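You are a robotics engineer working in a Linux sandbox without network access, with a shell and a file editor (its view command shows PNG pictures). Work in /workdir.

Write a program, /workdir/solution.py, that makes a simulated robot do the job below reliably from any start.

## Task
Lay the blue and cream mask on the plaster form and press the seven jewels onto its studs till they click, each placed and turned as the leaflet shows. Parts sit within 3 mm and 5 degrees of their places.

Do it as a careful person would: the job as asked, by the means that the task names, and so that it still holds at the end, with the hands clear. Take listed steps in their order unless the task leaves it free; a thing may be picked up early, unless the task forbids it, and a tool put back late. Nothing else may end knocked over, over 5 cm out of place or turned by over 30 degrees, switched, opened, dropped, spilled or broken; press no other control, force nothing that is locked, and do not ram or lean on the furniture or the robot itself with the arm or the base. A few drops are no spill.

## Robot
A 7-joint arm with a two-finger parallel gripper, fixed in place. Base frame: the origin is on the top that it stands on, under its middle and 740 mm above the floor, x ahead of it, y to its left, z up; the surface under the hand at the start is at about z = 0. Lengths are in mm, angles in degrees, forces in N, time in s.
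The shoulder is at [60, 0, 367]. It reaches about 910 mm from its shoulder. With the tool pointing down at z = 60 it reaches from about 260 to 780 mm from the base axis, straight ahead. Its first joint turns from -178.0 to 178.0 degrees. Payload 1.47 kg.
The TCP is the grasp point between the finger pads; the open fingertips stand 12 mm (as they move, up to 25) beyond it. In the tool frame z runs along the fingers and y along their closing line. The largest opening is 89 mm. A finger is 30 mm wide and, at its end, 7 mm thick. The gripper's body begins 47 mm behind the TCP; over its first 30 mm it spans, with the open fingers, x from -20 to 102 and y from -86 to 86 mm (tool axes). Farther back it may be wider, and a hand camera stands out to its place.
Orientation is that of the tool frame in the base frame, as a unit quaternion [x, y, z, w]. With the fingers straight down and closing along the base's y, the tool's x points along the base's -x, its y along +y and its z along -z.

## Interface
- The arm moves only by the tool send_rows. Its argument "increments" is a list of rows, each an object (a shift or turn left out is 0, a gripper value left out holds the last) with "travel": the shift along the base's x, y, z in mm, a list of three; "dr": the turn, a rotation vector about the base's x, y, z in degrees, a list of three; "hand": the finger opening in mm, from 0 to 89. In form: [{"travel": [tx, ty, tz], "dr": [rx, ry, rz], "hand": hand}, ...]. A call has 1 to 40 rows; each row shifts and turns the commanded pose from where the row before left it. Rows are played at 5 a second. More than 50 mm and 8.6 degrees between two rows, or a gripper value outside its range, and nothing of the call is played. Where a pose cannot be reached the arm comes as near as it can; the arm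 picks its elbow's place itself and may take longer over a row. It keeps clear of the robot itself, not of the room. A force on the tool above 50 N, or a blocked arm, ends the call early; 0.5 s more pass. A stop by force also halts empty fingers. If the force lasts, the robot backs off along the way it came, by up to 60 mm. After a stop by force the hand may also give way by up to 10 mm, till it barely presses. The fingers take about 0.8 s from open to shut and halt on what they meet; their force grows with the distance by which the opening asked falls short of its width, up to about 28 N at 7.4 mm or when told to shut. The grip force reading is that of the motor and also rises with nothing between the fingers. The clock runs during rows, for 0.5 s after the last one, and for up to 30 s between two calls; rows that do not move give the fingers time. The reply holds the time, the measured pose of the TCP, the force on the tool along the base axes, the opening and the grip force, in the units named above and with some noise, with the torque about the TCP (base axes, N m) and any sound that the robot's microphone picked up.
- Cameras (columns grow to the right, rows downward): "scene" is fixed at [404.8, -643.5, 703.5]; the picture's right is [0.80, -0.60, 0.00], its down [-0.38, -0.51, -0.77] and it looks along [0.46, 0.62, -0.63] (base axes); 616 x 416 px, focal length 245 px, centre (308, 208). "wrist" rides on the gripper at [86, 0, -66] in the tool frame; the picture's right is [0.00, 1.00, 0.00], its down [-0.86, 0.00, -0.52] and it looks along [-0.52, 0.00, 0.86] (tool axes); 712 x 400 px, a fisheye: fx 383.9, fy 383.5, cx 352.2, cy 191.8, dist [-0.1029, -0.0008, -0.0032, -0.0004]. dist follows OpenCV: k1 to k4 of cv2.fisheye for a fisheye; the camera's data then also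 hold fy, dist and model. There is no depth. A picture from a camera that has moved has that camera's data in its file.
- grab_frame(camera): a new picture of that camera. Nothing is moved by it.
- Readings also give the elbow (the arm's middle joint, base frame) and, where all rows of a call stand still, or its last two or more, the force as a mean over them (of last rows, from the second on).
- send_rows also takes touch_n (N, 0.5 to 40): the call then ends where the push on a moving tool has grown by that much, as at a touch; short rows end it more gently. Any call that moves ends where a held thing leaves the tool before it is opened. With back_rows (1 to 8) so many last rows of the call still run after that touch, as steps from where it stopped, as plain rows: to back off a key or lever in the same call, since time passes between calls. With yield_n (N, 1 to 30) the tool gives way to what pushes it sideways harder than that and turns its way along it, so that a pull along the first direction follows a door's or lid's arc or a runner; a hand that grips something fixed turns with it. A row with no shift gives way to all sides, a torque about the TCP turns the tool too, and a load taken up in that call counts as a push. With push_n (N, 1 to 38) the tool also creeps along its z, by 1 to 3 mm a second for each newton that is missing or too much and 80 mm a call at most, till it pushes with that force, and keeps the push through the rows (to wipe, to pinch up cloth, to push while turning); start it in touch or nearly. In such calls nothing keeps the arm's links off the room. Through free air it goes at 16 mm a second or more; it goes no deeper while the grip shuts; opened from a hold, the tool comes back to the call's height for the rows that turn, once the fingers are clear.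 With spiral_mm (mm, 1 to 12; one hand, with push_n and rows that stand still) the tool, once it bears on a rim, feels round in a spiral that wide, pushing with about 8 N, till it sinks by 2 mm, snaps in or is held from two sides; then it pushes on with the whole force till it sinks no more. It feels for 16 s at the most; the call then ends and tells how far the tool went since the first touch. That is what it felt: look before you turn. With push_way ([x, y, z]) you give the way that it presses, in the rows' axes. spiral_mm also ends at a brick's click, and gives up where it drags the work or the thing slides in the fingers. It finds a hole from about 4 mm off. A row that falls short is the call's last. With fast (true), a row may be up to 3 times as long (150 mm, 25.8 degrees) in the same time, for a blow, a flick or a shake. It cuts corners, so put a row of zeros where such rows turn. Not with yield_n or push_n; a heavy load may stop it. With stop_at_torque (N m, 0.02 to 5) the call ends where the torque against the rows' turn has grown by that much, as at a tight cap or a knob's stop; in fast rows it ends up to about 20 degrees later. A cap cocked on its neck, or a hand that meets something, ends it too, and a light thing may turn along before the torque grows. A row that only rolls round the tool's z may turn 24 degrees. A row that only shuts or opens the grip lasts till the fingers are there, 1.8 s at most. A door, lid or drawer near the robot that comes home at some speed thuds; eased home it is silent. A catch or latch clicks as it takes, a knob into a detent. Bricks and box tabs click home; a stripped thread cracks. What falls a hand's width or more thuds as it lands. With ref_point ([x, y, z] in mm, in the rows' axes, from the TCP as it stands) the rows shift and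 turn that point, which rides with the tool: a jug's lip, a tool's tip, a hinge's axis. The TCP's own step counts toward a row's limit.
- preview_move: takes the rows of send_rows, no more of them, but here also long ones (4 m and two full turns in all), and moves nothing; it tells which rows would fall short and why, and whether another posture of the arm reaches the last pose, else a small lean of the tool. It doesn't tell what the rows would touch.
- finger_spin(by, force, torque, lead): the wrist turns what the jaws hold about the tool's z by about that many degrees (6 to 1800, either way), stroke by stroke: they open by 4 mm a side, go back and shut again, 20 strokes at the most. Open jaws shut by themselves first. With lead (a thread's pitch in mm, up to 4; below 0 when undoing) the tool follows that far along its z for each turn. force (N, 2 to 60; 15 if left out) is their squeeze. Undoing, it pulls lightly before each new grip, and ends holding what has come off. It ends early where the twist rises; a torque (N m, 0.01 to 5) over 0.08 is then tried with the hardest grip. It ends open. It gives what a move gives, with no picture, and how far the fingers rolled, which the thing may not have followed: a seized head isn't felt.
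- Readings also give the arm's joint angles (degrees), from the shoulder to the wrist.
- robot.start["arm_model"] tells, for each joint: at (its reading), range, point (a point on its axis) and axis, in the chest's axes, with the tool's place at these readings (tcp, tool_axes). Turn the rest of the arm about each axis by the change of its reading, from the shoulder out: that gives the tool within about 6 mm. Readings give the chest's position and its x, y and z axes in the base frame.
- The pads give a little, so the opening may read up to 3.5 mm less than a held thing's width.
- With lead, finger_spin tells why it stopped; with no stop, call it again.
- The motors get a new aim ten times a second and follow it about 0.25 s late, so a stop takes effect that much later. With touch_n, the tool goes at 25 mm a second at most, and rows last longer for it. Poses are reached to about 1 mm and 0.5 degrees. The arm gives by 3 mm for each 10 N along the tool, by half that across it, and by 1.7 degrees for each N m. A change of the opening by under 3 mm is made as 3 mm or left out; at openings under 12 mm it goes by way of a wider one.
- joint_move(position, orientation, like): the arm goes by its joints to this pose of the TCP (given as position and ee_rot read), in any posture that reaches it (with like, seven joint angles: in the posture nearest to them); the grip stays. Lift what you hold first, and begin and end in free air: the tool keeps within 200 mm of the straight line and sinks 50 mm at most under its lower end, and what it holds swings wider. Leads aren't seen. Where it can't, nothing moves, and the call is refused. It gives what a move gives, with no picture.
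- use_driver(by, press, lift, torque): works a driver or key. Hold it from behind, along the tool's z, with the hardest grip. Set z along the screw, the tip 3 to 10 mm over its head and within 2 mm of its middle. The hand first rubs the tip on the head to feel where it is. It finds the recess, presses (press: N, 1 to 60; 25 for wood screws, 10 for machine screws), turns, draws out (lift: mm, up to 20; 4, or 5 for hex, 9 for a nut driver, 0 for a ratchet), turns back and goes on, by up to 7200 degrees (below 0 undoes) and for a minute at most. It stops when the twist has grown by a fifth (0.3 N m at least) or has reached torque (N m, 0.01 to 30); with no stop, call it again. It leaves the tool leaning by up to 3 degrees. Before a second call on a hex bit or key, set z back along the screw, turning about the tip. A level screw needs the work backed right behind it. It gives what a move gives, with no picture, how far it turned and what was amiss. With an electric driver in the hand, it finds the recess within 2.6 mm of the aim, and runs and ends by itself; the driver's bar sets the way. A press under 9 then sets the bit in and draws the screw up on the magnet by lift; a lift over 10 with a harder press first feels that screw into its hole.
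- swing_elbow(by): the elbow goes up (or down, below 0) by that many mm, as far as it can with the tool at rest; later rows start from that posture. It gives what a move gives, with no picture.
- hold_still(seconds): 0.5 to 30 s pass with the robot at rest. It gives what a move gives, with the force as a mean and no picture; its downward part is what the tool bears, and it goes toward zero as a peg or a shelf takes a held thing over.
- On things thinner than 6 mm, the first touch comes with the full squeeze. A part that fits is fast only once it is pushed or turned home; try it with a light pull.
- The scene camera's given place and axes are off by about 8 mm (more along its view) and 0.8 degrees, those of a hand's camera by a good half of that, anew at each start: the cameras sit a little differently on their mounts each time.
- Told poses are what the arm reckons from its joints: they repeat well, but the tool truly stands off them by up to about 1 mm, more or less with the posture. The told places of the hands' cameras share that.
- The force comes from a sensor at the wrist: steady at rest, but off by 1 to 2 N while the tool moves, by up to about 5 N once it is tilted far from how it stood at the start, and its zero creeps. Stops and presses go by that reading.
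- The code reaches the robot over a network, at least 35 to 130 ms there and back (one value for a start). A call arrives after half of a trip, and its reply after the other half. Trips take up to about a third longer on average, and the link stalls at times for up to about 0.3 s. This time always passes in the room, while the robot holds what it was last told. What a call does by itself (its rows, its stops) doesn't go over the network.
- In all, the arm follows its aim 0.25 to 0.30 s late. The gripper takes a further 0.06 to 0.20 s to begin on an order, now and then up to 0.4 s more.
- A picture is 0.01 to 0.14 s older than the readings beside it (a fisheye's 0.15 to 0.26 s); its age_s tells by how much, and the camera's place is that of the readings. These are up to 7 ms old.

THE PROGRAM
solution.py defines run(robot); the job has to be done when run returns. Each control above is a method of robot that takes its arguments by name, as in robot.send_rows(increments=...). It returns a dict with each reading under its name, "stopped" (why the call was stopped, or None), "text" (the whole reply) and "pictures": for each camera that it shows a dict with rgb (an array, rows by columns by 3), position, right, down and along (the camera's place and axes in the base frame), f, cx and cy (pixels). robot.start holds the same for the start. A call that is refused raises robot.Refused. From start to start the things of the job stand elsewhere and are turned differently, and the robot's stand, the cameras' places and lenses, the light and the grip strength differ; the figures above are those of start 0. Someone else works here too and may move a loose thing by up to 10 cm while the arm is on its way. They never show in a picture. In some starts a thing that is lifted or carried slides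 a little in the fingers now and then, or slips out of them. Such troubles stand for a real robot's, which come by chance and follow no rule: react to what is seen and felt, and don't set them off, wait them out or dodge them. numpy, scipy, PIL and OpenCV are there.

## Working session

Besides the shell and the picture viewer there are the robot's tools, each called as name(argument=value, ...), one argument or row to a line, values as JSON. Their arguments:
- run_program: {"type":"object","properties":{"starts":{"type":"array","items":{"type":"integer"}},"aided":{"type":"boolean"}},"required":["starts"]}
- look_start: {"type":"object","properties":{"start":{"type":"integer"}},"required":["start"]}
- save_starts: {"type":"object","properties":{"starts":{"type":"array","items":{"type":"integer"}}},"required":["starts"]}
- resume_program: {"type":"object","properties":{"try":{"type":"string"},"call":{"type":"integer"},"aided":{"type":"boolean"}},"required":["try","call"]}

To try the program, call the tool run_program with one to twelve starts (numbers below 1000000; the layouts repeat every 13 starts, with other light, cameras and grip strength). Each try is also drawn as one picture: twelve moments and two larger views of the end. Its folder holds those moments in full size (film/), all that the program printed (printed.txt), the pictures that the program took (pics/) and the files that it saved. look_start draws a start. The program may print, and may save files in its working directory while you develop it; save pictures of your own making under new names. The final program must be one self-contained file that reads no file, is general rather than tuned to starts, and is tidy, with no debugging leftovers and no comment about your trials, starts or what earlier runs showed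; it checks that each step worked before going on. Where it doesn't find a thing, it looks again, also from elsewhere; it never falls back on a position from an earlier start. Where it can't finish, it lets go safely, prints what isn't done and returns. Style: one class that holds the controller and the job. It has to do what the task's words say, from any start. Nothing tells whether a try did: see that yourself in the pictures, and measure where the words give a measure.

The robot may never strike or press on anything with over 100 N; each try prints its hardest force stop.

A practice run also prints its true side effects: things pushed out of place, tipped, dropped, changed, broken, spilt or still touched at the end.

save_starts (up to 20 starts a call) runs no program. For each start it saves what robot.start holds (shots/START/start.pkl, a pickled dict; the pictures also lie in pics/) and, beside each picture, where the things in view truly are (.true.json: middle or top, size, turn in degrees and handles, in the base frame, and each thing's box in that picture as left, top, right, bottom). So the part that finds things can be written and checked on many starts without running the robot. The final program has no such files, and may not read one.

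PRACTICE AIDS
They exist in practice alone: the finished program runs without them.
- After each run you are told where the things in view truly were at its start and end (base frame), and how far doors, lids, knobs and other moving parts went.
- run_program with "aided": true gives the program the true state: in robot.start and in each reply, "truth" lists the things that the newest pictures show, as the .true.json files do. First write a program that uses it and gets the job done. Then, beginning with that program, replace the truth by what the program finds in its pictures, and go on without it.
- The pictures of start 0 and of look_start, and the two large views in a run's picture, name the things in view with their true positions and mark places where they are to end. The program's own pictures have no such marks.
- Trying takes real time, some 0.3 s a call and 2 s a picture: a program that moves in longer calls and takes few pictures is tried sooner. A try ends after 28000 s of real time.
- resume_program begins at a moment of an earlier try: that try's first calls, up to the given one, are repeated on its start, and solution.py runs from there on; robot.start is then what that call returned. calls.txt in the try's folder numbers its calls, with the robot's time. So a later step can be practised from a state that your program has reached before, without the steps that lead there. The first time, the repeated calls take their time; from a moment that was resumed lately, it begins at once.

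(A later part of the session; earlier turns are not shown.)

```bash
cd /workdir && cat src/p3*.py src/p4*.py
```

```text
    # ------------------------------------------------------------------ the hand camera

    def snap(self):
        self.note(self.robot.hold_still(seconds=0.5))
        return self.view_of(self.robot.grab_frame(camera="wrist")["pictures"]["wrist"])

    def view_of(self, shot):
        """A picture with its camera, and the pixels that are neither lens rim nor hand."""
        axes = Rotation.from_matrix(np.transpose([shot["right"], shot["down"], shot["along"]])).as_matrix()
        view = SimpleNamespace(
            rgb=shot["rgb"].astype(np.float32), told=frame(axes, shot["position"]), dist=np.array(shot["dist"]),
            focus=np.array([shot["f"], shot["fy"]]), centre=np.array([shot["cx"], shot["cy"]]),
            tool=self.tool, colours={})
        view.light = (view.rgb / 255) ** 2.2
        rows, columns = np.indices(view.rgb.shape[:2])
        view.seen = (np.hypot(columns - view.centre[0], rows - view.centre[1]) < 0.86 * shot["f"]).astype(np.float32)
        view.seen[[0, -1]] = 0
        points = hand_shape(self.opening)[0]
        for side in (1, -1):
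            finger = points[(side * points[:, 1] > 0) & (points[:, 2] > -45)]
            hull = cv2.convexHull(self.project(view, place(self.tool, finger)).astype(np.int32))
            cv2.fillConvexPoly(view.seen, hull, 0)
            cv2.polylines(view.seen, [hull], True, 0, 8 if self.calibrated else 50)
        return view

    def colour(self, view, name):
        """How much each pixel has that colour, from 0 to 1."""
        if name not in view.colours:
            level = cv2.GaussianBlur(view.rgb, (0, 0), 0.6) * np.float32(100 * np.exp(BOARD_TINT) / self.white)
            log = np.log(level + 6)
            spot = np.clip((log[..., [0, 2]] - log[..., 1:2] + 2) * 50, 0, 200)
            lit = np.clip((level.max(-1) - 14) / 12, 0, 1)
            view.colours[name] = cv2.remap(self.chart[name], np.ascontiguousarray(spot), None, cv2.INTER_LINEAR) * lit
        return view.colours[name]

    def eye(self, view):
        return (view.told @ self.mount)[:3, 3]

    def project(self, view, points, mount=None):
        local = place(inverse(view.told @ (self.mount if mount is None else mount)), points)
        aside = np.hypot(local[..., 0], local[..., 1]) + 1e-9
        angle = np.minimum(np.arctan2(aside, local[..., 2]), 1.4)
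        bent = angle * np.polyval([*view.dist[::-1], 1], angle ** 2)
        return view.centre + view.focus * local[..., :2] * (bent / aside)[..., None]

    def visible(self, view, points):
        """Which points are in the picture, hidden neither by the hand nor by the robot's stand."""
        clear, sight = sample(view.seen, self.project(view, points)) > 0.99, self.eye(view) - points
        for level in np.linspace(STAND_PLATE[0][2], STAND_PLATE[1][2], 3):
            crossing = points + sight * np.clip((level - points[..., 2:]) / sight[..., 2:], 0, 1)
            clear &= box_distance(crossing, *STAND_PLATE) > 6
        return clear

    def covered(self, view, bodies):
        """1 at the pixels that any of the convex bodies covers, each given by its corners."""
        image = np.zeros_like(view.seen)
        for corners in bodies:
            cv2.fillConvexPoly(image, cv2.convexHull(self.project(view, corners).round().astype(np.int32)), 1)
        return image

    def from_above(self, views, images, points, shown=repeat(True)):
        """What the images show at the points, the nearest and steepest views first; 0 where unseen."""
        total, weights = 0, 0.002
        for view, image, clear in zip(views, images, shown):
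            sight = self.eye(view) - points
            weight = (clear & self.visible(view, points)) * (300 * sight[..., 2] / (sight ** 2).sum(-1)) ** 3
            total, weights = total + sample(image, self.project(view, points)) * weight, weights + weight
        return np.float32(total / weights)

    def layer(self, views, name, points):
        """1 where the points have that colour, -1 where they have another, 0 where unseen."""
        return self.from_above(views, [2 * self.colour(view, name) - 1 for view in views], points)

    def trace(self, view, image, points, onward, contrast, reach):
        """The nearest strong edges across the model's: their pixels, normals and strength."""
        pixels = self.project(view, points)
        along = unit(self.project(view, points + 0.1 * unit(onward)) - pixels)
        normal, blur = along[:, ::-1] * [1, -1], max(0.7, reach / 8)
        steps = np.arange(-reach - 3, reach + 3.1, 0.5)
        line = pixels[:, None] + steps[:, None] * normal[:, None]
        profile = np.atleast_3d(np.mean([sample(image, line + side * along[:, None]) for side in (-1, 0, 1)], 0))
        slope = 5 * blur * ndimage.gaussian_filter1d(profile, 2 * blur, axis=1, order=1, mode="nearest")
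        rise = np.linalg.norm(slope, axis=-1) if contrast is None else np.einsum("nsc,nc->ns", slope, contrast)
        rise = rise / np.sqrt(profile.mean((1, 2))[:, None] + 0.02)
        best = np.argmax((rise * np.exp(-0.5 * (steps / reach) ** 2))[:, 3:-3], 1) + 3
        best += np.argmax(np.take_along_axis(rise, best[:, None] + np.arange(-2, 3), 1), 1) - 2
        before, peak, after = np.take_along_axis(rise, best[:, None] + np.arange(-1, 2), 1).T
        offset = steps[best] + 0.25 * np.clip((after - before) / (2 * peak - before - after + 1e-9), -2, 2)
        return pixels + offset[:, None] * normal, normal, peak * (peak >= np.maximum(before, after))

    def fit(self, views, pose, edges, reaches, firm=LOOSE, colour=None, calibrate=False):
        """Fit a model's edges to the pictures. Gives the pose and the share of edges that agree."""
        step = np.zeros(12 if calibrate else 6)
        held, mount = np.r_[firm, MOUNT_FIRM][:len(step)], self.mount

        def state(step):
            return nudged(pose, step[:6]), nudged(mount, step[6:]) if calibrate else mount

        def misses(step):
            moved, camera = state(step)
            return np.concatenate([((self.project(view, place(moved, local), camera) - pixels) * normal).sum(1)
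                                   for view, local, pixels, normal in marks])

        def softened(step, scale):
            miss = misses(step)
            return np.r_[np.sign(miss) * scale * np.sqrt(np.log1p((miss / scale) ** 2)), step * held]

        for reach in reaches:
            moved, marks, expected = state(step)[0], [], 0
            for view in views:
                local, onward, contrast = edges(place(inverse(moved), self.eye(view)))
                points, image = place(moved, local), view.light
                if colour:
                    image, contrast = self.colour(view, colour), -np.ones((len(local), 1))
                pixels, normal, strength = self.trace(view, image, points, onward @ moved[:3, :3].T, contrast, reach)
                shown = self.visible(view, points)
                keep = shown & (strength > (0.3 if colour else 0.05))
                marks.append((view, local[keep], pixels[keep], normal[keep]))
                expected += shown.sum()
            step = least_squares(softened, step, args=(max(0.5, reach / 4),), max_nfev=12).x
            self.mount = state(step)[1]
        return state(step)[0], np.sum(np.abs(misses(step)) < 1) / max(expected, 40)

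    def viewpoints(self, target, distance, width):
        """Workable tool poses that show the target from that far, and how much of it each shows."""
        side, slant = lattice(np.arange(-150, 151, 30), (-35, -18, 0, 18, 35)).T
        rotation = hand_turn(azimuth(target - SHOULDER) + side, slant - 31.15)
        poses = frame(rotation, target - rotation @ (LENS + distance * SIGHT))
        poses = poses[self.workable(poses, self.opening, 14) & (self.room_with_load(poses) >= 14)]
        ends = target + width * np.array([0 * X, X, -X, Y, -Y])[:, None]
        sight = place(poses, LENS)[:, None, None] - ends
        lines = ends + unit(sight) * np.linspace(50, distance, 10)[:, None]
        return poses, (self.distance(lines).min(-1) > 0).mean(-1)

    def look(self, target, distance, width=10, others=()):
        """A picture of the target: from above, or from as unlike the other views as may be."""
        for farther in (1, 1.3, 1.7):
            poses, shown = self.viewpoints(target, distance * farther, width)
            if not np.any(shown > 0.5):
                continue
            sights = poses[:, :3, :3] @ SIGHT
            swing = np.linalg.norm(turn_vector(poses[:, :3, :3] @ self.tool[:3, :3].T), axis=1)
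            merit = -np.degrees(np.arccos(np.clip(-sights[:, 2], -1, 1)))
            if others:
                merit = np.min([60 * np.linalg.norm(sights - other.told[:3, 2], axis=1)
                                + 12 * np.linalg.norm(poses[:, :3, 1] - other.told[:3, 0], axis=1)
                                for other in others], 0)
            flatness = np.maximum(145 - tilt_of(poses), 0)
            if self.travel(poses[np.argsort(0.12 * swing + 0.8 * flatness - merit - 200 * shown)][:6]) is not None:
                return self.snap()
        return None

    def views_of(self, target, distance, width, count, views=()):
        views = list(views)
        for _ in range(count - len(views)):
            view = self.look(target, distance, width, views)
            views += [view] if view is not None else []
        return views

    # ------------------------------------------------------------------ finding the big things

    def overlook(self, target):
        """A picture of a spot from higher than anything on the table, and from near the robot."""
        outward = (target - SHOULDER) * [1, 1, 0]
        span = np.linalg.norm(outward)
        back = span - np.clip(span, (330, 400, 470), (450, 480, 510))
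        rotations = hand_turn(azimuth(outward), -31.15 - np.degrees(np.arctan2(back, OVERLOOK)))
        eyes = SHOULDER + np.outer(span - back, unit(outward)) + OVERLOOK * Z
        self.travel(frame(rotations, eyes - rotations @ LENS))
        return self.snap()

    def place_board(self, views):
        """Fit the board, the least red of all large surfaces; false if none is in the pictures."""
        logs = [np.log(cv2.blur(view.rgb, (5, 5)) + 4) for view in views]
        lit = [(view.seen > 0) & (log[..., 1] > np.median(log[..., 1]) - 0.7) for view, log in zip(views, logs)]
        tints = [log[..., [0, 2]] - log[..., 1:2] for log in logs]
        pool = np.vstack([tint[where] for tint, where in zip(tints, lit)])
        own = np.median(pool[pool[:, 0] < np.percentile(pool[:, 0], 5)], 0)
        images = [np.clip((0.1 - np.linalg.norm(tint - own, axis=-1)) / 0.03, -1, 1) * where
                  for tint, where in zip(tints, lit)]
        floor = floor_grid(frame(origin=SHOULDER), (1100, 1100), 8)
        layers = [self.from_above(views, images, floor + BOARD_TOP * Z)]

        def stencil(x, y):
            outside = np.maximum(np.abs(x) - BOARD_HALF[0], np.abs(y) - BOARD_HALF[1])
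            return [np.clip(-outside / 4, -1, 1) * (outside < 50)]

        pose, score = best_spot(layers, floor, stencil, 490, np.arange(0, 180, 3))
        if score < 15000:
            return False
        pose, _ = best_spot(layers, floor, stencil, 490, azimuth(pose[:3, 0]) + np.arange(-2, 2.1, 0.5))
        self.board = pose @ frame(turn(Z, 180 * (pose[:3, 1] @ pose[:3, 3] < 0)))
        inside = place(self.board, lattice(np.arange(-380, 381, 10), np.arange(-110, 111, 10), (BOARD_TOP,)))
        colours = []
        for view, image in zip(views, images):
            pixels = self.project(view, inside)
            colours.append(sample(view.rgb, pixels)[sample(image, pixels) > 0.5])
        self.white = np.median(np.vstack(colours), 0)
        return True

    def find_board(self):
        """Find the board and take pictures that cover it."""
        views, facing = [self.view_of(self.robot.start["pictures"]["wrist"])], azimuth(self.tool[:3, 3] - SHOULDER)
        for swing in (0, 60, -60, 120, -120, 180):
            if self.place_board(views):
                break
            views.append(self.overlook(SHOULDER + turn(Z, facing + swing) @ (500 * X)))
        for _ in range(3):
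            if self.board is None:
                raise RuntimeError("the board was not found")
            before = self.board
            self.overview = self.cover_board()
            self.place_board(views + self.overview)
            if gap_between(before, self.board)[0] < 120:
                break
        self.measure_board(self.overview, (12, 6, 3))

    def measure_board(self, views, reaches):
        self.board = levelled(self.fit(views, self.board, board_edges, reaches, 30 * LEVEL, "board")[0], 0)

    def cover_board(self):
        spots = place(self.board, np.outer((-290, 0, 290), X))
        if np.linalg.norm(spots[0] - self.tool[:3, 3]) > np.linalg.norm(spots[-1] - self.tool[:3, 3]):
            spots = spots[::-1]
        return [self.overlook(spot) for spot in spots]

    def place_leaflet(self, views):
        """Find the lower edge of the leaflet that stands behind the board."""
        floor = floor_grid(self.board @ frame(origin=(0, 205, 0)), (600, 72), 3)
        layer = (self.layer(views, "pale", floor) - self.layer(views, "wood", floor)) / 2

        def stencil(x, y):
            return [np.where((np.abs(x) < LEAFLET_HALF) & (y > 0), 1, -1) * (np.abs(y) < 24) * (np.abs(x) < 250)]

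        pose, score = best_spot([layer], floor, stencil, 255, azimuth(self.board[:3, 0]) + np.arange(-12, 12.1, 1))
        self.leaflet = SimpleNamespace(pose=pose, half=LEAFLET_HALF + 5)
        if score < 9000:
            self.leaflet = SimpleNamespace(pose=self.board @ frame(origin=(0, 155, 0)), half=400)

    def work_floor(self, height, cell, centre=None, half=(540, 300)):
        """A level grid over the work, and which of its points are not on the leaflet."""
        floor = floor_grid(self.board if centre is None else centre, half, cell) + height * Z
        x, y, _ = np.moveaxis(place(inverse(self.leaflet.pose), floor), -1, 0)
        return floor, (y < -0.4 * height) | (np.abs(x) > self.leaflet.half + 10 + y)

    def spot_form(self, views):
        floor, free = self.work_floor(BOARD_TOP + 25, 4)

        def stencil(x, y):
            outside = np.maximum(np.abs(x) - FORM_HALF[0], np.abs(y) - FORM_HALF[1])
            return [np.where(outside < 0, 1, -1) * (outside < 20)]

        layer = np.where(free, self.layer(views, "pale", floor), -1)
        pose, score = best_spot([layer], floor, stencil, 140, np.arange(0, 180, 4))
        return shifted(pose, -25 * Z) if score > 14000 else None

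    def brow_side(self, views, pose):
        """The form's pose turned so that its eyes, which sit below its middle, show their walls."""
        angles = np.radians(np.arange(0, 360, 10))
        ring = np.c_[19 * np.cos(angles), 8 * np.sin(angles) * np.abs(np.sin(angles)) ** 0.6]
        x, y = (FORM_EYE + ring @ turn(Z, EYE_SLANT)[:2, :2].T).T
        x, y = np.r_[x, -x], np.r_[y, y]
        rings = np.c_[x, y, FORM_TOP + arch(x) + 4]
        both, shade = [pose, pose @ frame(turn(Z, 180))], np.zeros(2)
        for view in views:
            rough = ndimage.gaussian_gradient_magnitude(np.log(view.rgb.mean(-1) + 5), 1.8)
            shade += [sample(rough, self.project(view, place(way, rings))).mean() for way in both]
        return both[np.argmax(shade)]

    def measure_form(self, views, pose):
        """Fit the form; the first time, the camera's seat on the hand is fitted with it."""
        mount, calibrate = self.mount, not self.calibrated
        pose, _ = self.fit(views[:1], pose, form_edges, (30, 15), LEVEL, "pale")
        pose, _ = self.fit(views, pose, form_edges, (30, 14, 6), LOOSE, "pale", calibrate)
        pose, agreement = self.fit(views, pose, form_edges, (4, 2, 2), LOOSE, None, calibrate)
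        if agreement < 0.55:
            self.mount = mount
            return False
        self.form, self.calibrated = self.brow_side(views, pose), True
        return True

    def spot_mask(self, views):
        """Roughly where the mask lies."""
        floor, free = self.work_floor(BOARD_TOP + 27, 3)
        layers = [np.maximum(self.layer(views, name, floor), 0) * free for name in ("blue", "pale")]

        def stencil(x, y):
            brow, band, chin = (mask_line(index, x) for index in range(3))
            blue, cream = (y < brow) & (y > band), (y < band) & (y > chin)
            near = (np.abs(x) < 105) & (np.abs(y) < 55)
            return [np.where(blue & (np.abs(x) < 92), 1, -0.5 * near), 0.2 * (cream - 1.0 * blue) * (np.abs(x) < 92)]

        pose, score = best_spot(layers, floor, stencil, 120, np.arange(0, 360, 5))
        return shifted(pose, -27 * Z) if score > 600 else None

    def mask_guesses(self, views, near):
        """Rough poses, the likeliest first, of a mask that lies anyhow near a point."""
        points = lattice(*[np.arange(-180, 181, 6)] * 2, np.arange(10, 130, 6)) + near * [1, 1, 0]
        votes = place(inverse(self.leaflet.pose), points)[:, 1] < 0.3 * points[:, 2] - 5
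        for view in views:
            band = cv2.GaussianBlur(np.maximum(self.evidence(view, "blue")[..., 1], 0), (0, 0), 4)
            votes = votes * sample(band, self.project(view, points))
        votes *= votes > 0.2 * votes.max()
        if not votes.any():
            return
        coarse, fine = mask_skin(6.0), mask_skin(3.0)
        band = coarse[0][coarse[2] == 1].mean(0)
        yaw, lean, tilt = lattice(np.arange(0, 360, 15), np.arange(0, 360, 30), np.arange(5, 90, 18)).T
        rotations = turn(Z, lean) @ turn(X, tilt) @ turn(Z, yaw - lean)
        poses = frame(rotations, votes @ points / votes.sum() - rotations @ band)
        areas, fits = self.likeness(views, "blue", poses, coarse)[0], []
        for sector in np.array_split(np.arange(len(poses)), 8):
            pose = poses[sector[np.argmax(areas[sector])]]
            for skin, probe in ((coarse, 4.0), (fine, 1.5)):
                step, cost = least_cost(lambda steps: -self.likeness(views, "blue", nudged(pose, steps, band), skin)[0],
                                        np.array([1, 1, 1, 1.5, 1.5, 1]), probe)
                pose = nudged(pose, step, band)
            fits.append((cost, pose))
        yield from (pose for _, pose in sorted(fits, key=lambda fit: fit[0])[:3])

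    def measure_mask(self, views, pose, firm=LOOSE, squeeze=1.0):
        """The mask's pose fitted to the pictures from a guess within a few mm, or None."""
        def edges(eye):
            points, onward, contrast = mask_edges(eye)
            sights = points[:, None] + unit(eye - points)[:, None] * np.arange(0, 40, 3)[:, None]
            bare = np.ones(len(points), bool)
            for boss, kind in self.set.items():
                bare &= jewel_distance(sights - BOSSES[boss], kind).min(1) > 1.5
            return (points + (squeeze - 1) * (points[:, 1:2] - CHEEK[1]) * Y)[bare], onward[bare], contrast[bare]

        fits = []
        for reaches in ((5,), (20, 12, 8, 5)):
            start = self.fit(views, pose, edges, reaches, np.maximum(firm, 2 * LEVEL))[0]
            fits.append(self.fit(views, start, edges, (3, 2), firm))
        pose, agreement = max(fits, key=lambda fit: fit[1])
        return pose if agreement > 0.45 else None

    def survey(self):
        """Find the board and the leaflet, and roughly everything that lies there."""
        self.spread(WIDE_OPEN)
        self.find_board()
        self.place_leaflet(self.overview)
        self.form, self.mask = self.spot_form(self.overview), self.spot_mask(self.overview)
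        self.loose = self.spot_jewels(self.overview)
        self.find_form()
        self.measure_board(self.overview, (6, 3, 2))

    def look_round(self, attempt):
        """New pictures of the whole board, from other places at each attempt."""
        if attempt == 0:
            self.overview = self.cover_board()
        else:
            spots = lattice((-1, 1), np.linspace(-1, 1, 3 + attempt), (0,))
            spots = np.c_[spots[:, 1] * spots[:, 0] * 360, spots[:, 0] * (50 + 40 * attempt), spots[:, 2]]
            views = [self.look(spot, 330, 0) for spot in place(self.board, spots)]
            self.overview = [view for view in views if view is not None] or self.overview
        return self.overview

    def find_form(self):
        for attempt in range(4):
            if self.form is not None:
                views = self.views_of(place(self.form, 30 * Z), 230, 60, 4)
                if len(views) > 1 and self.measure_form(views, self.form):
                    return
            self.form = self.spot_form(self.look_round(attempt))
        raise RuntimeError("the plaster form was not found")

    def find_mask(self):
        """Measure the mask from close by; look for it anew if it is not where it was."""
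        self.spread(WIDE_OPEN)
        searches = 0
        for _ in range(8):
            guess = self.mask
            if guess is not None:
                views = self.views_of(place(guess, 25 * Z), 200, 60, 3)
                starts = chain([guess], self.mask_guesses(views, guess[:3, 3])) if views else ()
                self.mask = first(self.measure_mask(views, start) for start in starts)
                if self.mask is not None and gap_between(self.mask, guess)[0] < 40:
                    return views
            if self.mask is None and searches < 4:
                self.mask, searches = self.spot_mask(self.look_round(searches)), searches + 1
        raise RuntimeError("the mask was not found")
```

```bash
cd /workdir && sed -n 340,460p src/p0_head.py
```

```text
def floor_grid(pose, half, cell):
    """Rows and columns of points on the table, along a pose's axes."""
    x, y = np.meshgrid(*(np.arange(-reach, reach + 1, cell) for reach in half))
    return place(levelled(pose, 0), np.stack([x, y, 0 * x], -1))


def best_spot(layers, floor, stencil, radius, yaws):
    """The level pose where a stencil fits the layers best, and its score in square mm."""
    across, down = floor[0, 1] - floor[0, 0], floor[1, 0] - floor[0, 0]
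    cell = np.linalg.norm(across)
    steps = np.arange(-int(radius / cell), int(radius / cell) + 1)
    offsets = steps[None, :, None] * across + steps[:, None, None] * down
    best = (None, -np.inf)
    for yaw in yaws:
        x, y, _ = np.moveaxis(offsets @ turn(Z, yaw), -1, 0)
        score = sum(cv2.filter2D(layer, -1, np.float32(kernel), borderType=cv2.BORDER_CONSTANT)
                    for layer, kernel in zip(layers, stencil(x, y))) * cell ** 2
        if score.max() > best[1]:
            best = (frame(turn(Z, yaw), floor[np.unravel_index(score.argmax(), score.shape)]), score.max())
    return best


def least_cost(costs_of, scale, probe):
    """The six numbers near 0 for which a grainy cost is least, and that cost."""
    probes = probe * np.vstack([np.eye(6), -np.eye(6)])

    def smoothed(step):
        costs = costs_of((step + probes) * scale)
        return costs.mean(), (costs[:6] - costs[6:]) / (2 * probe)

    found = minimize(smoothed, np.zeros(6), jac=True, method="L-BFGS-B",
                     options={"maxfun": 30, "maxls": 5, "ftol": 1e-5})
    return found.x * scale, found.fun


def colour_chart():
    """How much each tint from -2 to 2, in steps of 0.02, belongs to each colour."""
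    steps = np.linspace(-2, 2, 201)
    tints, away = np.stack(np.meshgrid(steps, steps), -1), []
    for start, end in np.array(list(TINTS.values())):
        along = np.clip((tints - start) @ (end - start) / np.sum((end - start) ** 2), 0, 1)
        away.append(np.linalg.norm(tints - start - along[..., None] * (end - start), axis=-1))
    share = np.exp(-np.array(away) / (0.015 + 0.04 * np.minimum(np.linalg.norm(tints, axis=-1), 0.7)))
    return dict(zip(TINTS, np.float32(share / share.sum(0))))


def silhouette(corners, eye, spacing):
    """Points along the outline of a convex body as seen from eye, and their ways onward."""
    sight = corners - eye
    ahead = unit(sight.mean(0))
    right = unit(np.cross(ahead, [0.3, 0.9, 0.1]))
    flat = np.c_[sight @ right, sight @ np.cross(ahead, right)] / (sight @ ahead)[:, None]
    ring = corners[cv2.convexHull(np.float32(1000 * flat), returnPoints=False)[:, 0]]
    sides = np.roll(ring, -1, 0) - ring
    ends = np.cumsum(np.linalg.norm(sides, axis=1))
    marks = np.arange(spacing / 2, ends[-1], spacing)
    side = np.searchsorted(ends, marks)
    return ring[side] + sides[side] - unit(sides[side]) * (ends[side] - marks)[:, None], sides[side]


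def arched_block(half, top):
    corners = lattice(np.linspace(-1, 1, 39) * half[0], (-half[1], half[1]), (0, 1))
    corners[:, 2] *= top + arch(corners[:, 0])
    return corners


def form_edges(eye):
    return (*silhouette(arched_block(FORM_HALF, FORM_TOP), eye, 3.0), None)


def board_edges(eye):
    corners = lattice(*(np.array([-half, half]) for half in BOARD_HALF), (BOARD_TOP,))
    return (*silhouette(corners, eye, 10.0), None)


def mask_line(index, x):
    return np.interp(np.abs(x), *MASK_LINES[index][:2])


def mask_corners():
    """Points round the mask's rim."""
    x = np.tile(np.linspace(-1, 1, 19) * MASK_HALF[0], 2)
    return np.c_[x, np.r_[mask_line(0, x[:19]) + 5, mask_line(2, x[19:]) - 2], MASK_TOP - 2 + arch(x)]


def mask_skin(spacing):
    """Patches of the mask's face: their middles, their areas as vectors, and which are cream, blue or gold."""
    x, y = lattice(np.arange(spacing / 2, MASK_END, spacing), np.arange(-45, 42, spacing)).T
    brow, band, chin, lid, bag = (mask_line(index, x) for index in range(len(MASK_LINES)))
    blue = (y > band) & (y < brow)
    cream = (y < band - 4) & (y > chin) & (x > 12) & ~((y < lid) & (y > bag) & (x < 63))
    patches = [np.c_[x, y, blue][blue | cream]]
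    for index, (xs, _, side, _) in enumerate(MASK_LINES):
        x = np.arange(xs[0], xs[-1], spacing)
        patches.append(np.c_[x, mask_line(index, x) + 1.5 * side, 0 * x + 2])
    x, y, paint = np.vstack([np.vstack(patches) * [side, 1, 1] for side in (1, -1)]).T
    areas = spacing ** 2 * np.c_[x / (ARCH_RADIUS + arch(x)), 0 * x, x ** 0]
    return np.c_[x, y, MASK_TOP + arch(x)], areas, paint.astype(int)


def mask_edges(eye):
    """The mask's gold edges that face the eye, each run with the gold on its left."""
    beside, runs = {"blue": (1.0, 0.0, -0.5), "cream": (0.2, 0.0, -1.0)}, []
    for xs, ys, side, colour in MASK_LINES:
        x, line = np.arange(xs[0], xs[-1] + 0.1, 2.0), CubicSpline(xs, ys)
        runs.append((np.c_[x, line(x), MASK_TOP + arch(x)], side * np.c_[x ** 0, line(x, 1), -x / ARCH_RADIUS], colour))
    y = np.arange(0, 27, 2.0)
    runs.append((np.c_[0 * y + MASK_END, y, 0 * y + MASK_TOP + arch(MASK_END)], np.outer(y ** 0, -Y), "blue"))
    runs += [(points * [-1, 1, 1], onward * [1, -1, -1], colour) for points, onward, colour in runs]
    runs = [(points[shown], onward[shown], colour) for points, onward, colour in runs
            for shown in [(unit(eye - points) * unit(points * [1, 0, 0] + ARCH_RADIUS * Z)).sum(1) > 0.3]]
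    spokes = turn(Z, np.arange(0, 360, 15.0)) @ X
    for boss in BOSSES:
        far = spokes[spokes @ unit((boss - eye) * [1, 1, 0]) > 0.1]
        runs.append((boss + BOSS_RADIUS * far, np.cross(Z, far), "blue" if boss[1] > 0 else "cream"))
    return (np.vstack([run[0] for run in runs]), np.vstack([run[1] for run in runs]),
            np.vstack([np.tile(beside[run[2]], (len(run[0]), 1)) for run in runs]))
```

```bash
cd /workdir && cat src/p5*.py src/p6*.py
```

```text
    # ------------------------------------------------------------------ finding the jewels

    def evidence(self, view, kind):
        """For and against each pixel being that jewel's cup and stone, or the mask's cream, blue and gold."""
        if (kind, "evidence") not in view.colours:
            main, gold = self.colour(view, kind), self.colour(view, "gold")
            if kind == "blue":
                main = main + sum(self.colour(view, name) for name in set(self.set.values()) - {"orange"})
                votes = [0.3 * self.colour(view, "pale") - main - self.colour(view, "board"), 2 * main + gold - 1,
                         cv2.GaussianBlur(2 * gold, (0, 0), 3)]
            else:
                other = sum(self.colour(view, name) for name in TINTS if name not in (kind, "gold", "orange", "pale"))
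                other[ndimage.binary_fill_holes(main > 0.5) & (main < 0.5)] = 0
                votes = [gold + 0.4 * self.colour(view, "orange") - other,
                         main + 0.3 * gold * (kind == "orange") - other]
            view.colours[kind, "evidence"] = np.dstack(votes) * view.seen[..., None]
        return view.colours[kind, "evidence"]

    def likeness(self, views, kind, poses, skin):
        """The area, in square mm a view, that speaks for the thing at each pose; and all its area."""
        middles, areas, paint = skin
        points, areas, total, whole = place(poses, middles), areas @ np.swapaxes(poses[:, :3, :3], 1, 2), 0, 0
        for view in views:
            sight = self.eye(view) - points
            span = np.linalg.norm(sight, axis=-1)
            facing = np.maximum((areas * sight).sum(-1), 0) * span.mean() ** 2 / span ** 3
            votes = sample(self.evidence(view, kind), self.project(view, points))[:, np.arange(len(paint)), paint]
            total, whole = total + (facing * votes).sum(1), whole + facing.sum(1)
        return total / len(views), whole / len(views)

    def fit_jewel(self, views, kind, pose, firm=LOOSE, level=None, spacing=0.8):
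        """The jewel's best pose near a guess, the area that speaks for it and that area's share."""
        skin, corners = jewel_skin(kind, spacing), jewel_corners(kind)

        def costs_of(steps):
            poses = nudged(pose, steps, JEWEL_MIDDLE)
            costs = 30 * np.sum((steps * firm) ** 2, 1) - self.likeness(views, kind, poses, skin)[0]
            return costs if level is None else costs + 4 * (place(poses, corners)[..., 2].min(1) - level) ** 2

        step, cost = least_cost(costs_of, 1 / np.hypot(np.repeat([1, 1 / 6], 3), firm), 0.3 * spacing)
        pose = nudged(pose, step, JEWEL_MIDDLE)
        area, whole = self.likeness(views, kind, pose[None], skin)
        return SimpleNamespace(kind=kind, pose=pose, level=level, score=-cost, share=area[0] / whole[0], doubt=1.0)

    def trace_rim(self, view, kind, pose):
        """An upright jewel's pose refined by its gold rim, if the view looks down on it."""
        if unit(place(inverse(pose), self.eye(view)))[2] < 0.9:
            return pose
        yellow = cv2.GaussianBlur(view.rgb[..., :2].min(-1) - view.rgb[..., 2], (0, 0), 0.6)
        rim = finer(outline(kind), 0.5)

        def moved(step):
            return pose @ frame(turn(Z, 4 * step[2]), [*step[:2], 0])

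        def cost(step):
            rings = rim + outward(rim) * (np.array([-1, 0, 1]) + step[3] - RIM_INSET)[:, None, None]
            pixels = self.project(view, place(moved(step), rings @ [X, Y] + RIM_HEIGHT * Z))
            return ndimage.map_coordinates(yellow, pixels.T[::-1], order=1).mean(0) @ [0.3, -1, 0.7]

        start = np.vstack([np.zeros(4), 0.4 * np.eye(4)])
        step = minimize(cost, start[0], method="Nelder-Mead",
                        options={"initial_simplex": start, "xatol": 0.01, "fatol": 0.01}).x
        return moved(step) if np.abs(step).max() < 2 else pose

    def blocks(self):
        """The form and the mask as arched blocks: their poses, their half sizes and their heights."""
        if self.laid:
            return [(self.form, FORM_HALF, FORM_TOP + JEWEL_HEIGHT + 6)]
        blocks = (self.form, FORM_HALF, FORM_TOP), (self.mask, np.add(MASK_HALF, 3), MASK_TOP + 6)
        return [block for block in blocks if block[0] is not None]

    def in_sight(self, view, points):
        """Which points on the floor are hidden neither by the form nor by the mask."""
        clear = True
        for pose, half, top in self.blocks():
            eye, local = place(inverse(pose), self.eye(view))[:2], place(inverse(pose), points)[..., :2]
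            shade = sample(self.covered(view, [place(pose, arched_block(half, top))]), self.project(view, points))
            clear &= (shade == 0) | ((local * np.sign(eye) > half) & (np.abs(eye) > half)).any(-1)
        return clear

    def jewel_tint(self, view):
        """How much each pixel shows a loose jewel: with the glints on its stone, without the mask's trim."""
        gold, stones = self.colour(view, "gold"), sum(self.colour(view, kind) for kind in SAME_AFTER)
        tint = np.maximum(gold + stones, ndimage.binary_fill_holes(gold + stones > 0.5) * self.colour(view, "pale"))
        if not self.laid:
            return tint
        collar = (BOSS_RADIUS + 1) * turn(Z, np.arange(0, 360, 30)) @ X
        bosses = self.covered(view, [place(self.mask, boss + np.vstack([collar, collar - 3 * Z])) for boss in BOSSES])
        jewels = self.covered(view, [place(self.seat(boss), 1.1 * jewel_corners(kind))
                                     for boss, kind in self.set.items()])
        size = 1 + 2 * int(3 * view.focus[0] / np.linalg.norm(self.eye(view) - place(self.mask, BOSSES[0])))
        stray = cv2.morphologyEx((stones + gold * (1 - bosses)) * (1 - jewels), cv2.MORPH_OPEN,
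                                 cv2.getStructuringElement(cv2.MORPH_ELLIPSE, (size, size)))
        return np.where(self.covered(view, [place(self.form, arched_block(FORM_HALF, FORM_TOP + 20))]), stray, tint)

    def spots_on(self, views, surface, shown):
        """Small patches of jewel colour on a grid of 2 mm, of which each view shows a part."""
        def mapped(images):
            return self.from_above(views, images, surface, shown)

        tint = mapped([self.jewel_tint(view) for view in views])
        stones = {kind: cv2.blur(mapped([self.colour(view, kind) for view in views]), (7, 7)) for kind in SAME_AFTER}
        near, round_it = cv2.GaussianBlur(tint, (0, 0), 2.2), cv2.GaussianBlur(tint, (0, 0), 10)
        peaks = (near == cv2.dilate(near, np.ones((15, 15)))) & (near > 0.3) & (near > 2.2 * round_it)
        spots = []
        for peak in zip(*np.nonzero(peaks)):
            kind = max(stones, key=lambda name: stones[name][peak])
            spots.append(SimpleNamespace(kind=kind if stones[kind][peak] > 0.25 else None, doubt=ROUGH,
                                         pose=frame(origin=surface[peak] - 4 * Z)))
        return spots

    def spot_jewels(self, views, centre=None, half=(540, 270)):
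        """Jewels that are not yet known: on and round the board, or loose on the laid mask."""
        floor, free = self.work_floor(13, 2, centre, half)
        spots = self.spots_on(views, floor, [free & self.in_sight(view, floor) for view in views])
        if self.laid:
            x, y = np.meshgrid(*(np.arange(-reach, reach + 1, 2) for reach in FORM_HALF))
            spots += self.spots_on(views, place(self.form, np.dstack([x, y, FORM_TOP + arch(x) + 11])), repeat(True))
        return [spot for spot in spots
                if all(np.linalg.norm((spot.pose - other.pose)[:2, 3]) > 16 for other in self.loose)]

    def on_form(self, point):
        return self.laid and np.all(np.abs(place(inverse(self.form), point)[:2]) < FORM_HALF + 1)

    def jewel_near(self, views, spot, reach):
        """The middle of the jewel that the views show nearest to a spot."""
        steps = np.arange(-reach, reach + 1, 1.5)
        points = lattice(steps, steps, np.arange(-8, 9, 2)) + [*spot[:2], spot[2] if self.on_form(spot) else 11]
        votes = np.exp(-0.5 * np.sum((points - spot)[:, :2] ** 2, 1) / reach ** 2)
        for view in views:
            blur = 6 * view.focus[0] / np.linalg.norm(self.eye(view) - spot)
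            votes *= sample(cv2.GaussianBlur(self.jewel_tint(view), (0, 0), blur), self.project(view, points)) + 0.02
        return points[np.argmax(votes)]

    def identify(self, views, middle):
        """The jewel round a point: of which kind it is and how it rests on the board, the table or the mask."""
        guesses, sight = [], np.mean([unit(self.eye(view) - middle) for view in views], 0)
        outside = self.off_board(middle)
        levels = [None] if self.on_form(middle) else [0.0] * int(outside > -10) + [BOARD_TOP] * int(outside < 8)
        for kind, period in SAME_AFTER.items():
            lean, tilt, spin = lattice(np.arange(0, 360, 30), (0, 35, 90, 130, 180), np.arange(0, period or 1, 30)).T
            keep = (tilt % 180 > 0) | (lean == 0)
            rotations, tilt = (turn(Z, lean) @ turn(X, tilt) @ turn(Z, spin))[keep], tilt[keep]
            poses = frame(rotations, middle - rotations @ JEWEL_MIDDLE)
            lowest = place(poses, jewel_corners(kind))[..., 2].min(1)
            for level in levels:
                resting = poses if level is None else shifted(poses, np.outer(level - lowest, sight / sight[2]))
                areas = self.likeness(views, kind, resting, jewel_skin(kind, 2.5))[0]
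                for angle in np.unique(tilt):
                    best = np.argmax(np.where(tilt == angle, areas, -np.inf))
                    guesses.append((areas[best], kind, resting[best], level))
        fits = [self.fit_jewel(views, kind, pose, LOOSE, level, 1.8)
                for _, kind, pose, level in sorted(guesses, key=lambda guess: -guess[0])[:8]]
        best = max(fits, key=lambda fit: fit.score)
        return self.fit_jewel(views, best.kind, best.pose, LOOSE, best.level)

    def study(self, spot):
        """Replace a roughly known jewel by a measured one, or drop it if none is there."""
        middle, jewel = place(spot.pose, JEWEL_MIDDLE), None
        views = self.views_of(middle, 165, 10, 1)
        self.forget(spot)
        near = self.spot_jewels(views, spot.pose, (70, 70)) if views else []
        if near:
            spot = min(near, key=lambda other: np.linalg.norm(other.pose[:3, 3] - middle))
            middle = place(spot.pose, JEWEL_MIDDLE)
            self.loose.append(spot)
            views = self.views_of(middle, 165, 10, 3, views)
            self.forget(spot)
            if abs(self.off_board(middle)) < 25:
                self.measure_board(views + self.overview, (10, 5, 3))
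            jewel = self.identify(views, self.jewel_near(views, middle, 12))
        if jewel is not None and jewel.share > 0.27:
            if stands(jewel):
                pose = self.fit_jewel(views, jewel.kind, levelled(jewel.pose, jewel.level), 10 * LEVEL).pose
                jewel.pose = self.trace_rim(views[0], jewel.kind, pose)
            self.loose.append(jewel)

    def forget(self, jewel):
        self.loose = [other for other in self.loose if other is not jewel]

    def study_all(self):
        while any(jewel.doubt == ROUGH for jewel in self.loose):
            self.study(min((jewel for jewel in self.loose if jewel.doubt == ROUGH),
                           key=lambda jewel: np.linalg.norm(jewel.pose[:3, 3] - self.tool[:3, 3])))

    def find_jewel(self, kind):
        """A stray jewel on the mask, else a loose one of that kind, else one whose stone is hidden."""
        for attempt in range(4):
            self.study_all()
            found = ([jewel for jewel in self.loose if jewel.level is None]
                     or [jewel for jewel in self.loose if jewel.kind == kind]
                     or [jewel for jewel in self.loose if tilt_of(jewel.pose) > 110])
            if found:
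                return min(found, key=lambda jewel: tilt_of(jewel.pose))
            if attempt < 3:
                self.loose += self.spot_jewels(self.look_round(attempt))
        raise RuntimeError(f"no {kind} jewel was found")

    # ------------------------------------------------------------------ taking and leaving

    def back_off(self, way=HOVER):
        """Draw the hand back along its fingers."""
        self.glide(self.tool @ frame(origin=-way * Z), 10.0)

    def hover(self, grasp, opening):
        """Stand off a grasp with the fingers at that opening; false if that place was not reached."""
        self.spread(min(opening, self.opening))
        if self.travel(grasp @ frame(origin=-HOVER * Z), HOVER * grasp[:3, 2], 90) is None:
            return False
        if abs(opening - self.opening) > 2:
            self.grip(opening)
        return True

    def holds(self, hold):
        return hold.least < self.opening < hold.most

    def bring(self, hold, goals, drop):
        """Carry what is held to that far above one of the goals; gives the goal, or None if it is not there."""
        over = self.travel(shifted(goals, drop * Z), -drop * Z) if self.holds(hold) else None
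        return shifted(over, -drop * Z) if over is not None and self.holds(hold) else None

    def take(self, grasp, hold):
        """Go in to a grasp and shut; true if a thing of the right width is held."""
        self.glide(grasp @ frame(origin=-22 * Z), 10.0)
        if self.glide(grasp, 4.0, touch_n=7):
            self.settle_at(grasp)
        elif gap_between(self.tool, grasp)[0] < 2.5:
            self.back_off(1.0)
        if gap_between(self.tool, grasp)[0] < 3.5:
            self.grip(hold.shut)
            if self.holds(hold):
                return True
            self.grip(hold.wide)
        self.back_off()
        return False

    def release(self, opening):
        self.grip(opening)
        self.load = None
        self.back_off()

    # ------------------------------------------------------------------ the mask

    def mask_seat(self):
        return self.form @ frame(origin=MASK_SEAT)

    def mask_lies_home(self):
        return np.linalg.norm(place(self.mask, BOSSES) - place(self.mask_seat(), BOSSES), axis=1).max() < 3.2

    def take_mask(self, grasp, hold):
        """Take the mask by a grasp in its own frame; its pose in the tool's frame, or None."""
        if not self.hover(self.mask @ grasp, hold.wide):
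            return None
        seen = self.measure_mask([self.snap()], self.mask, 20 * LEVEL)
        if seen is None or gap_between(seen, self.mask)[0] > 6 or not self.take(seen @ grasp, hold):
            return None
        return inverse(self.tool) @ seen

    def mask_within_reach(self, grasps, hold, spare=2.0):
        return self.room_to_reach(grasps, (hold.wide, hold.width), spare, ["mask"]) > 0

    def letting_go_heights(self, cheeks):
        """For each grasp, the least height over the mask's seat where the hand has room; 0 if none."""
        heights = np.arange(1.0, 15.0)
        ends = (self.mask_seat() @ frame(origin=heights[:, None] * Z))[:, None] @ cheeks
        free = self.mask_within_reach(ends.reshape(-1, 4, 4), CHEEK_HOLD, 1.5).reshape(len(heights), -1)
        return heights[free.argmax(0)] * free.any(0)

    def towing_tracks(self, cheeks):
        """Runs of mask poses, the shortest first, that slide it to where a cheek can be gripped and level it."""
        corners, body, flat = mask_corners(), mask_skin(6.0)[0], levelled(self.mask, self.mask[2, 3])
        tilt = turn_vector(flat[:3, :3] @ self.mask[:3, :3].T)
        for span, bearing in lattice(np.arange(0, 181, 15), np.arange(0, 360, 20)):
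            shifts = np.linspace(0, span, 7)[:, None] * (turn(Z, bearing) @ X)
            sliding = shifted(self.mask, shifts)
            sink = self.height_over_floor(place(flat, corners) + shifts[-1])
            levelling = nudged(sliding[-1], np.outer(np.linspace(0.25, 1, 4), np.r_[0, 0, -sink, tilt]))
            track = np.vstack([sliding, levelling])
            points = place(track, np.vstack([corners, body]))
            heights = self.height_over_floor(place(sliding, corners))
            room = self.distance(np.maximum(points, [-np.inf, -np.inf, BOARD_TOP + 5]), ["mask"]).min(1)
            if (room.min() >= min(room[0] - 1, 2) and room[-1] >= 2 and heights.min() > min(heights[0], 0) - 3
                    and self.mask_within_reach(track[-1] @ cheeks, CHEEK_HOLD, 8.0).any()):
                yield track

    def settling_track(self):
        """Mask poses that draw a mask perched on the form over its seat, and then down onto it."""
        seat = self.mask_seat()
        off = inverse(seat) @ self.mask
        over = frame(turn(Z, -azimuth(off[:3, 0])) @ off[:3, :3], (off[2, 3] + 1) * Z)
        return np.array([self.mask, seat @ over, seat])

    def tow_mask(self, tracks, skip):
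        """Draw the mask along one of the tracks by a bare stud; false if there is no way."""
        studs = stud_grasps([boss for boss in range(len(BOSSES)) if boss not in self.set])
        studs = studs[self.mask_within_reach(self.mask @ studs, STUD_HOLD, 1.0)]
        for track in tracks if len(studs) else ():
            free = studs[[self.mask_within_reach(track @ stud, STUD_HOLD, 1.0).all() for stud in studs]]
            if len(free):
                start, end = track[0] @ free, track[-1] @ free
                pull = np.abs(np.sum(start[:, :2, 1] * (end - start)[:, :2, 3], 1))
                order = np.argsort(np.abs(free[:, 0, 3]) / 200 - pull / (pull.max() + 0.1))
                held = self.take_mask(free[order[2 * skip % len(free)]], STUD_HOLD)
                if held is not None:
                    self.play(self.rows_through(track[1:] @ inverse(held), 4.0, 3.0), touch_n=8)
                    self.mask = self.tool @ held
                    self.release(STUD_HOLD.wide)
                return True
        return False

    def carry_mask(self, grasp, height):
        """Take the mask and let it go that high over its seat; put it back if the form has gone."""
        held, form_is_there = self.take_mask(grasp, CHEEK_HOLD), True
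        if held is None:
            return
        lay, self.mask, self.load = self.tool, None, place(held, mask_corners())
        self.glide(shifted(self.tool, 25 * Z), 6.0)
        over = shifted(self.mask_seat(), 26 * Z)
        arrived = self.bring(CHEEK_HOLD, self.mask_seat() @ inverse(held), 26) is not None
        if arrived:
            view = self.snap()
            seen = self.measure_mask([view], self.tool @ held, np.full(6, 0.5), min(self.opening / CHEEK_FREE, 1))
            held = held if seen is None else inverse(self.tool) @ seen
            form_is_there = self.fit([view], self.form, form_edges, (8, 4, 2), 20 * LEVEL)[1] > 0.25
        if arrived and form_is_there:
            self.glide(over @ inverse(held), 5.0)
            self.settle_at(over @ inverse(held))
            self.glide(self.mask_seat() @ frame(origin=height * Z) @ inverse(held), 3.0, touch_n=5)
        elif self.bring(CHEEK_HOLD, lay, 25) is not None:
            self.glide(lay, 4.0, touch_n=5)
        self.mask = self.tool @ held if self.holds(CHEEK_HOLD) else levelled(self.tool @ held, BOARD_TOP + MASK_SEAT[2])
        self.release(CHEEK_HOLD.wide)
        if gap_between(self.mask, self.mask_seat())[0] < 20:
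            self.mask = self.mask_seat()
        if not form_is_there:
            self.find_form()

    def move_mask(self, skip):
        """Bring the mask to the form by a cheek; if no cheek can be gripped, tow it home or clear."""
        cheeks = cheek_grasps()
        heights = self.letting_go_heights(cheeks)
        usable = np.flatnonzero((heights > 0) & self.mask_within_reach(self.mask @ cheeks, CHEEK_HOLD))
        if len(usable):
            self.carry_mask(cheeks[usable[skip % len(usable)]], heights[usable[skip % len(usable)]])
            return
        perched = np.all(np.less(gap_between(self.mask, self.mask_seat()), 25))
        if not self.tow_mask([self.settling_track()] if perched else self.towing_tracks(cheeks[heights > 0]), skip):
            raise RuntimeError("the mask cannot be reached")

    def follow_form(self, views):
        """Measure the form anew in pictures of the mask that lies on it."""
        fits = [self.fit(views, guess, form_edges, (8, 4, 2, 2), LEVEL)
                for guess in (self.mask @ frame(origin=-MASK_SEAT), self.form)]
        pose, agreement = max(fits, key=lambda fit: fit[1])
        if agreement > 0.5:
            self.form = pose

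    def lay_mask(self):
        """See to it that the mask lies home on the form; gives the pictures that show it there."""
        for attempt in range(10):
            views = self.find_mask()
            if self.mask[2, 3] > BOARD_TOP + 6:
                self.follow_form(views)
            self.laid = self.mask_lies_home()
            if self.laid:
                return views
            self.move_mask(attempt // 2)
        raise RuntimeError("the mask does not lie home on the form")
```

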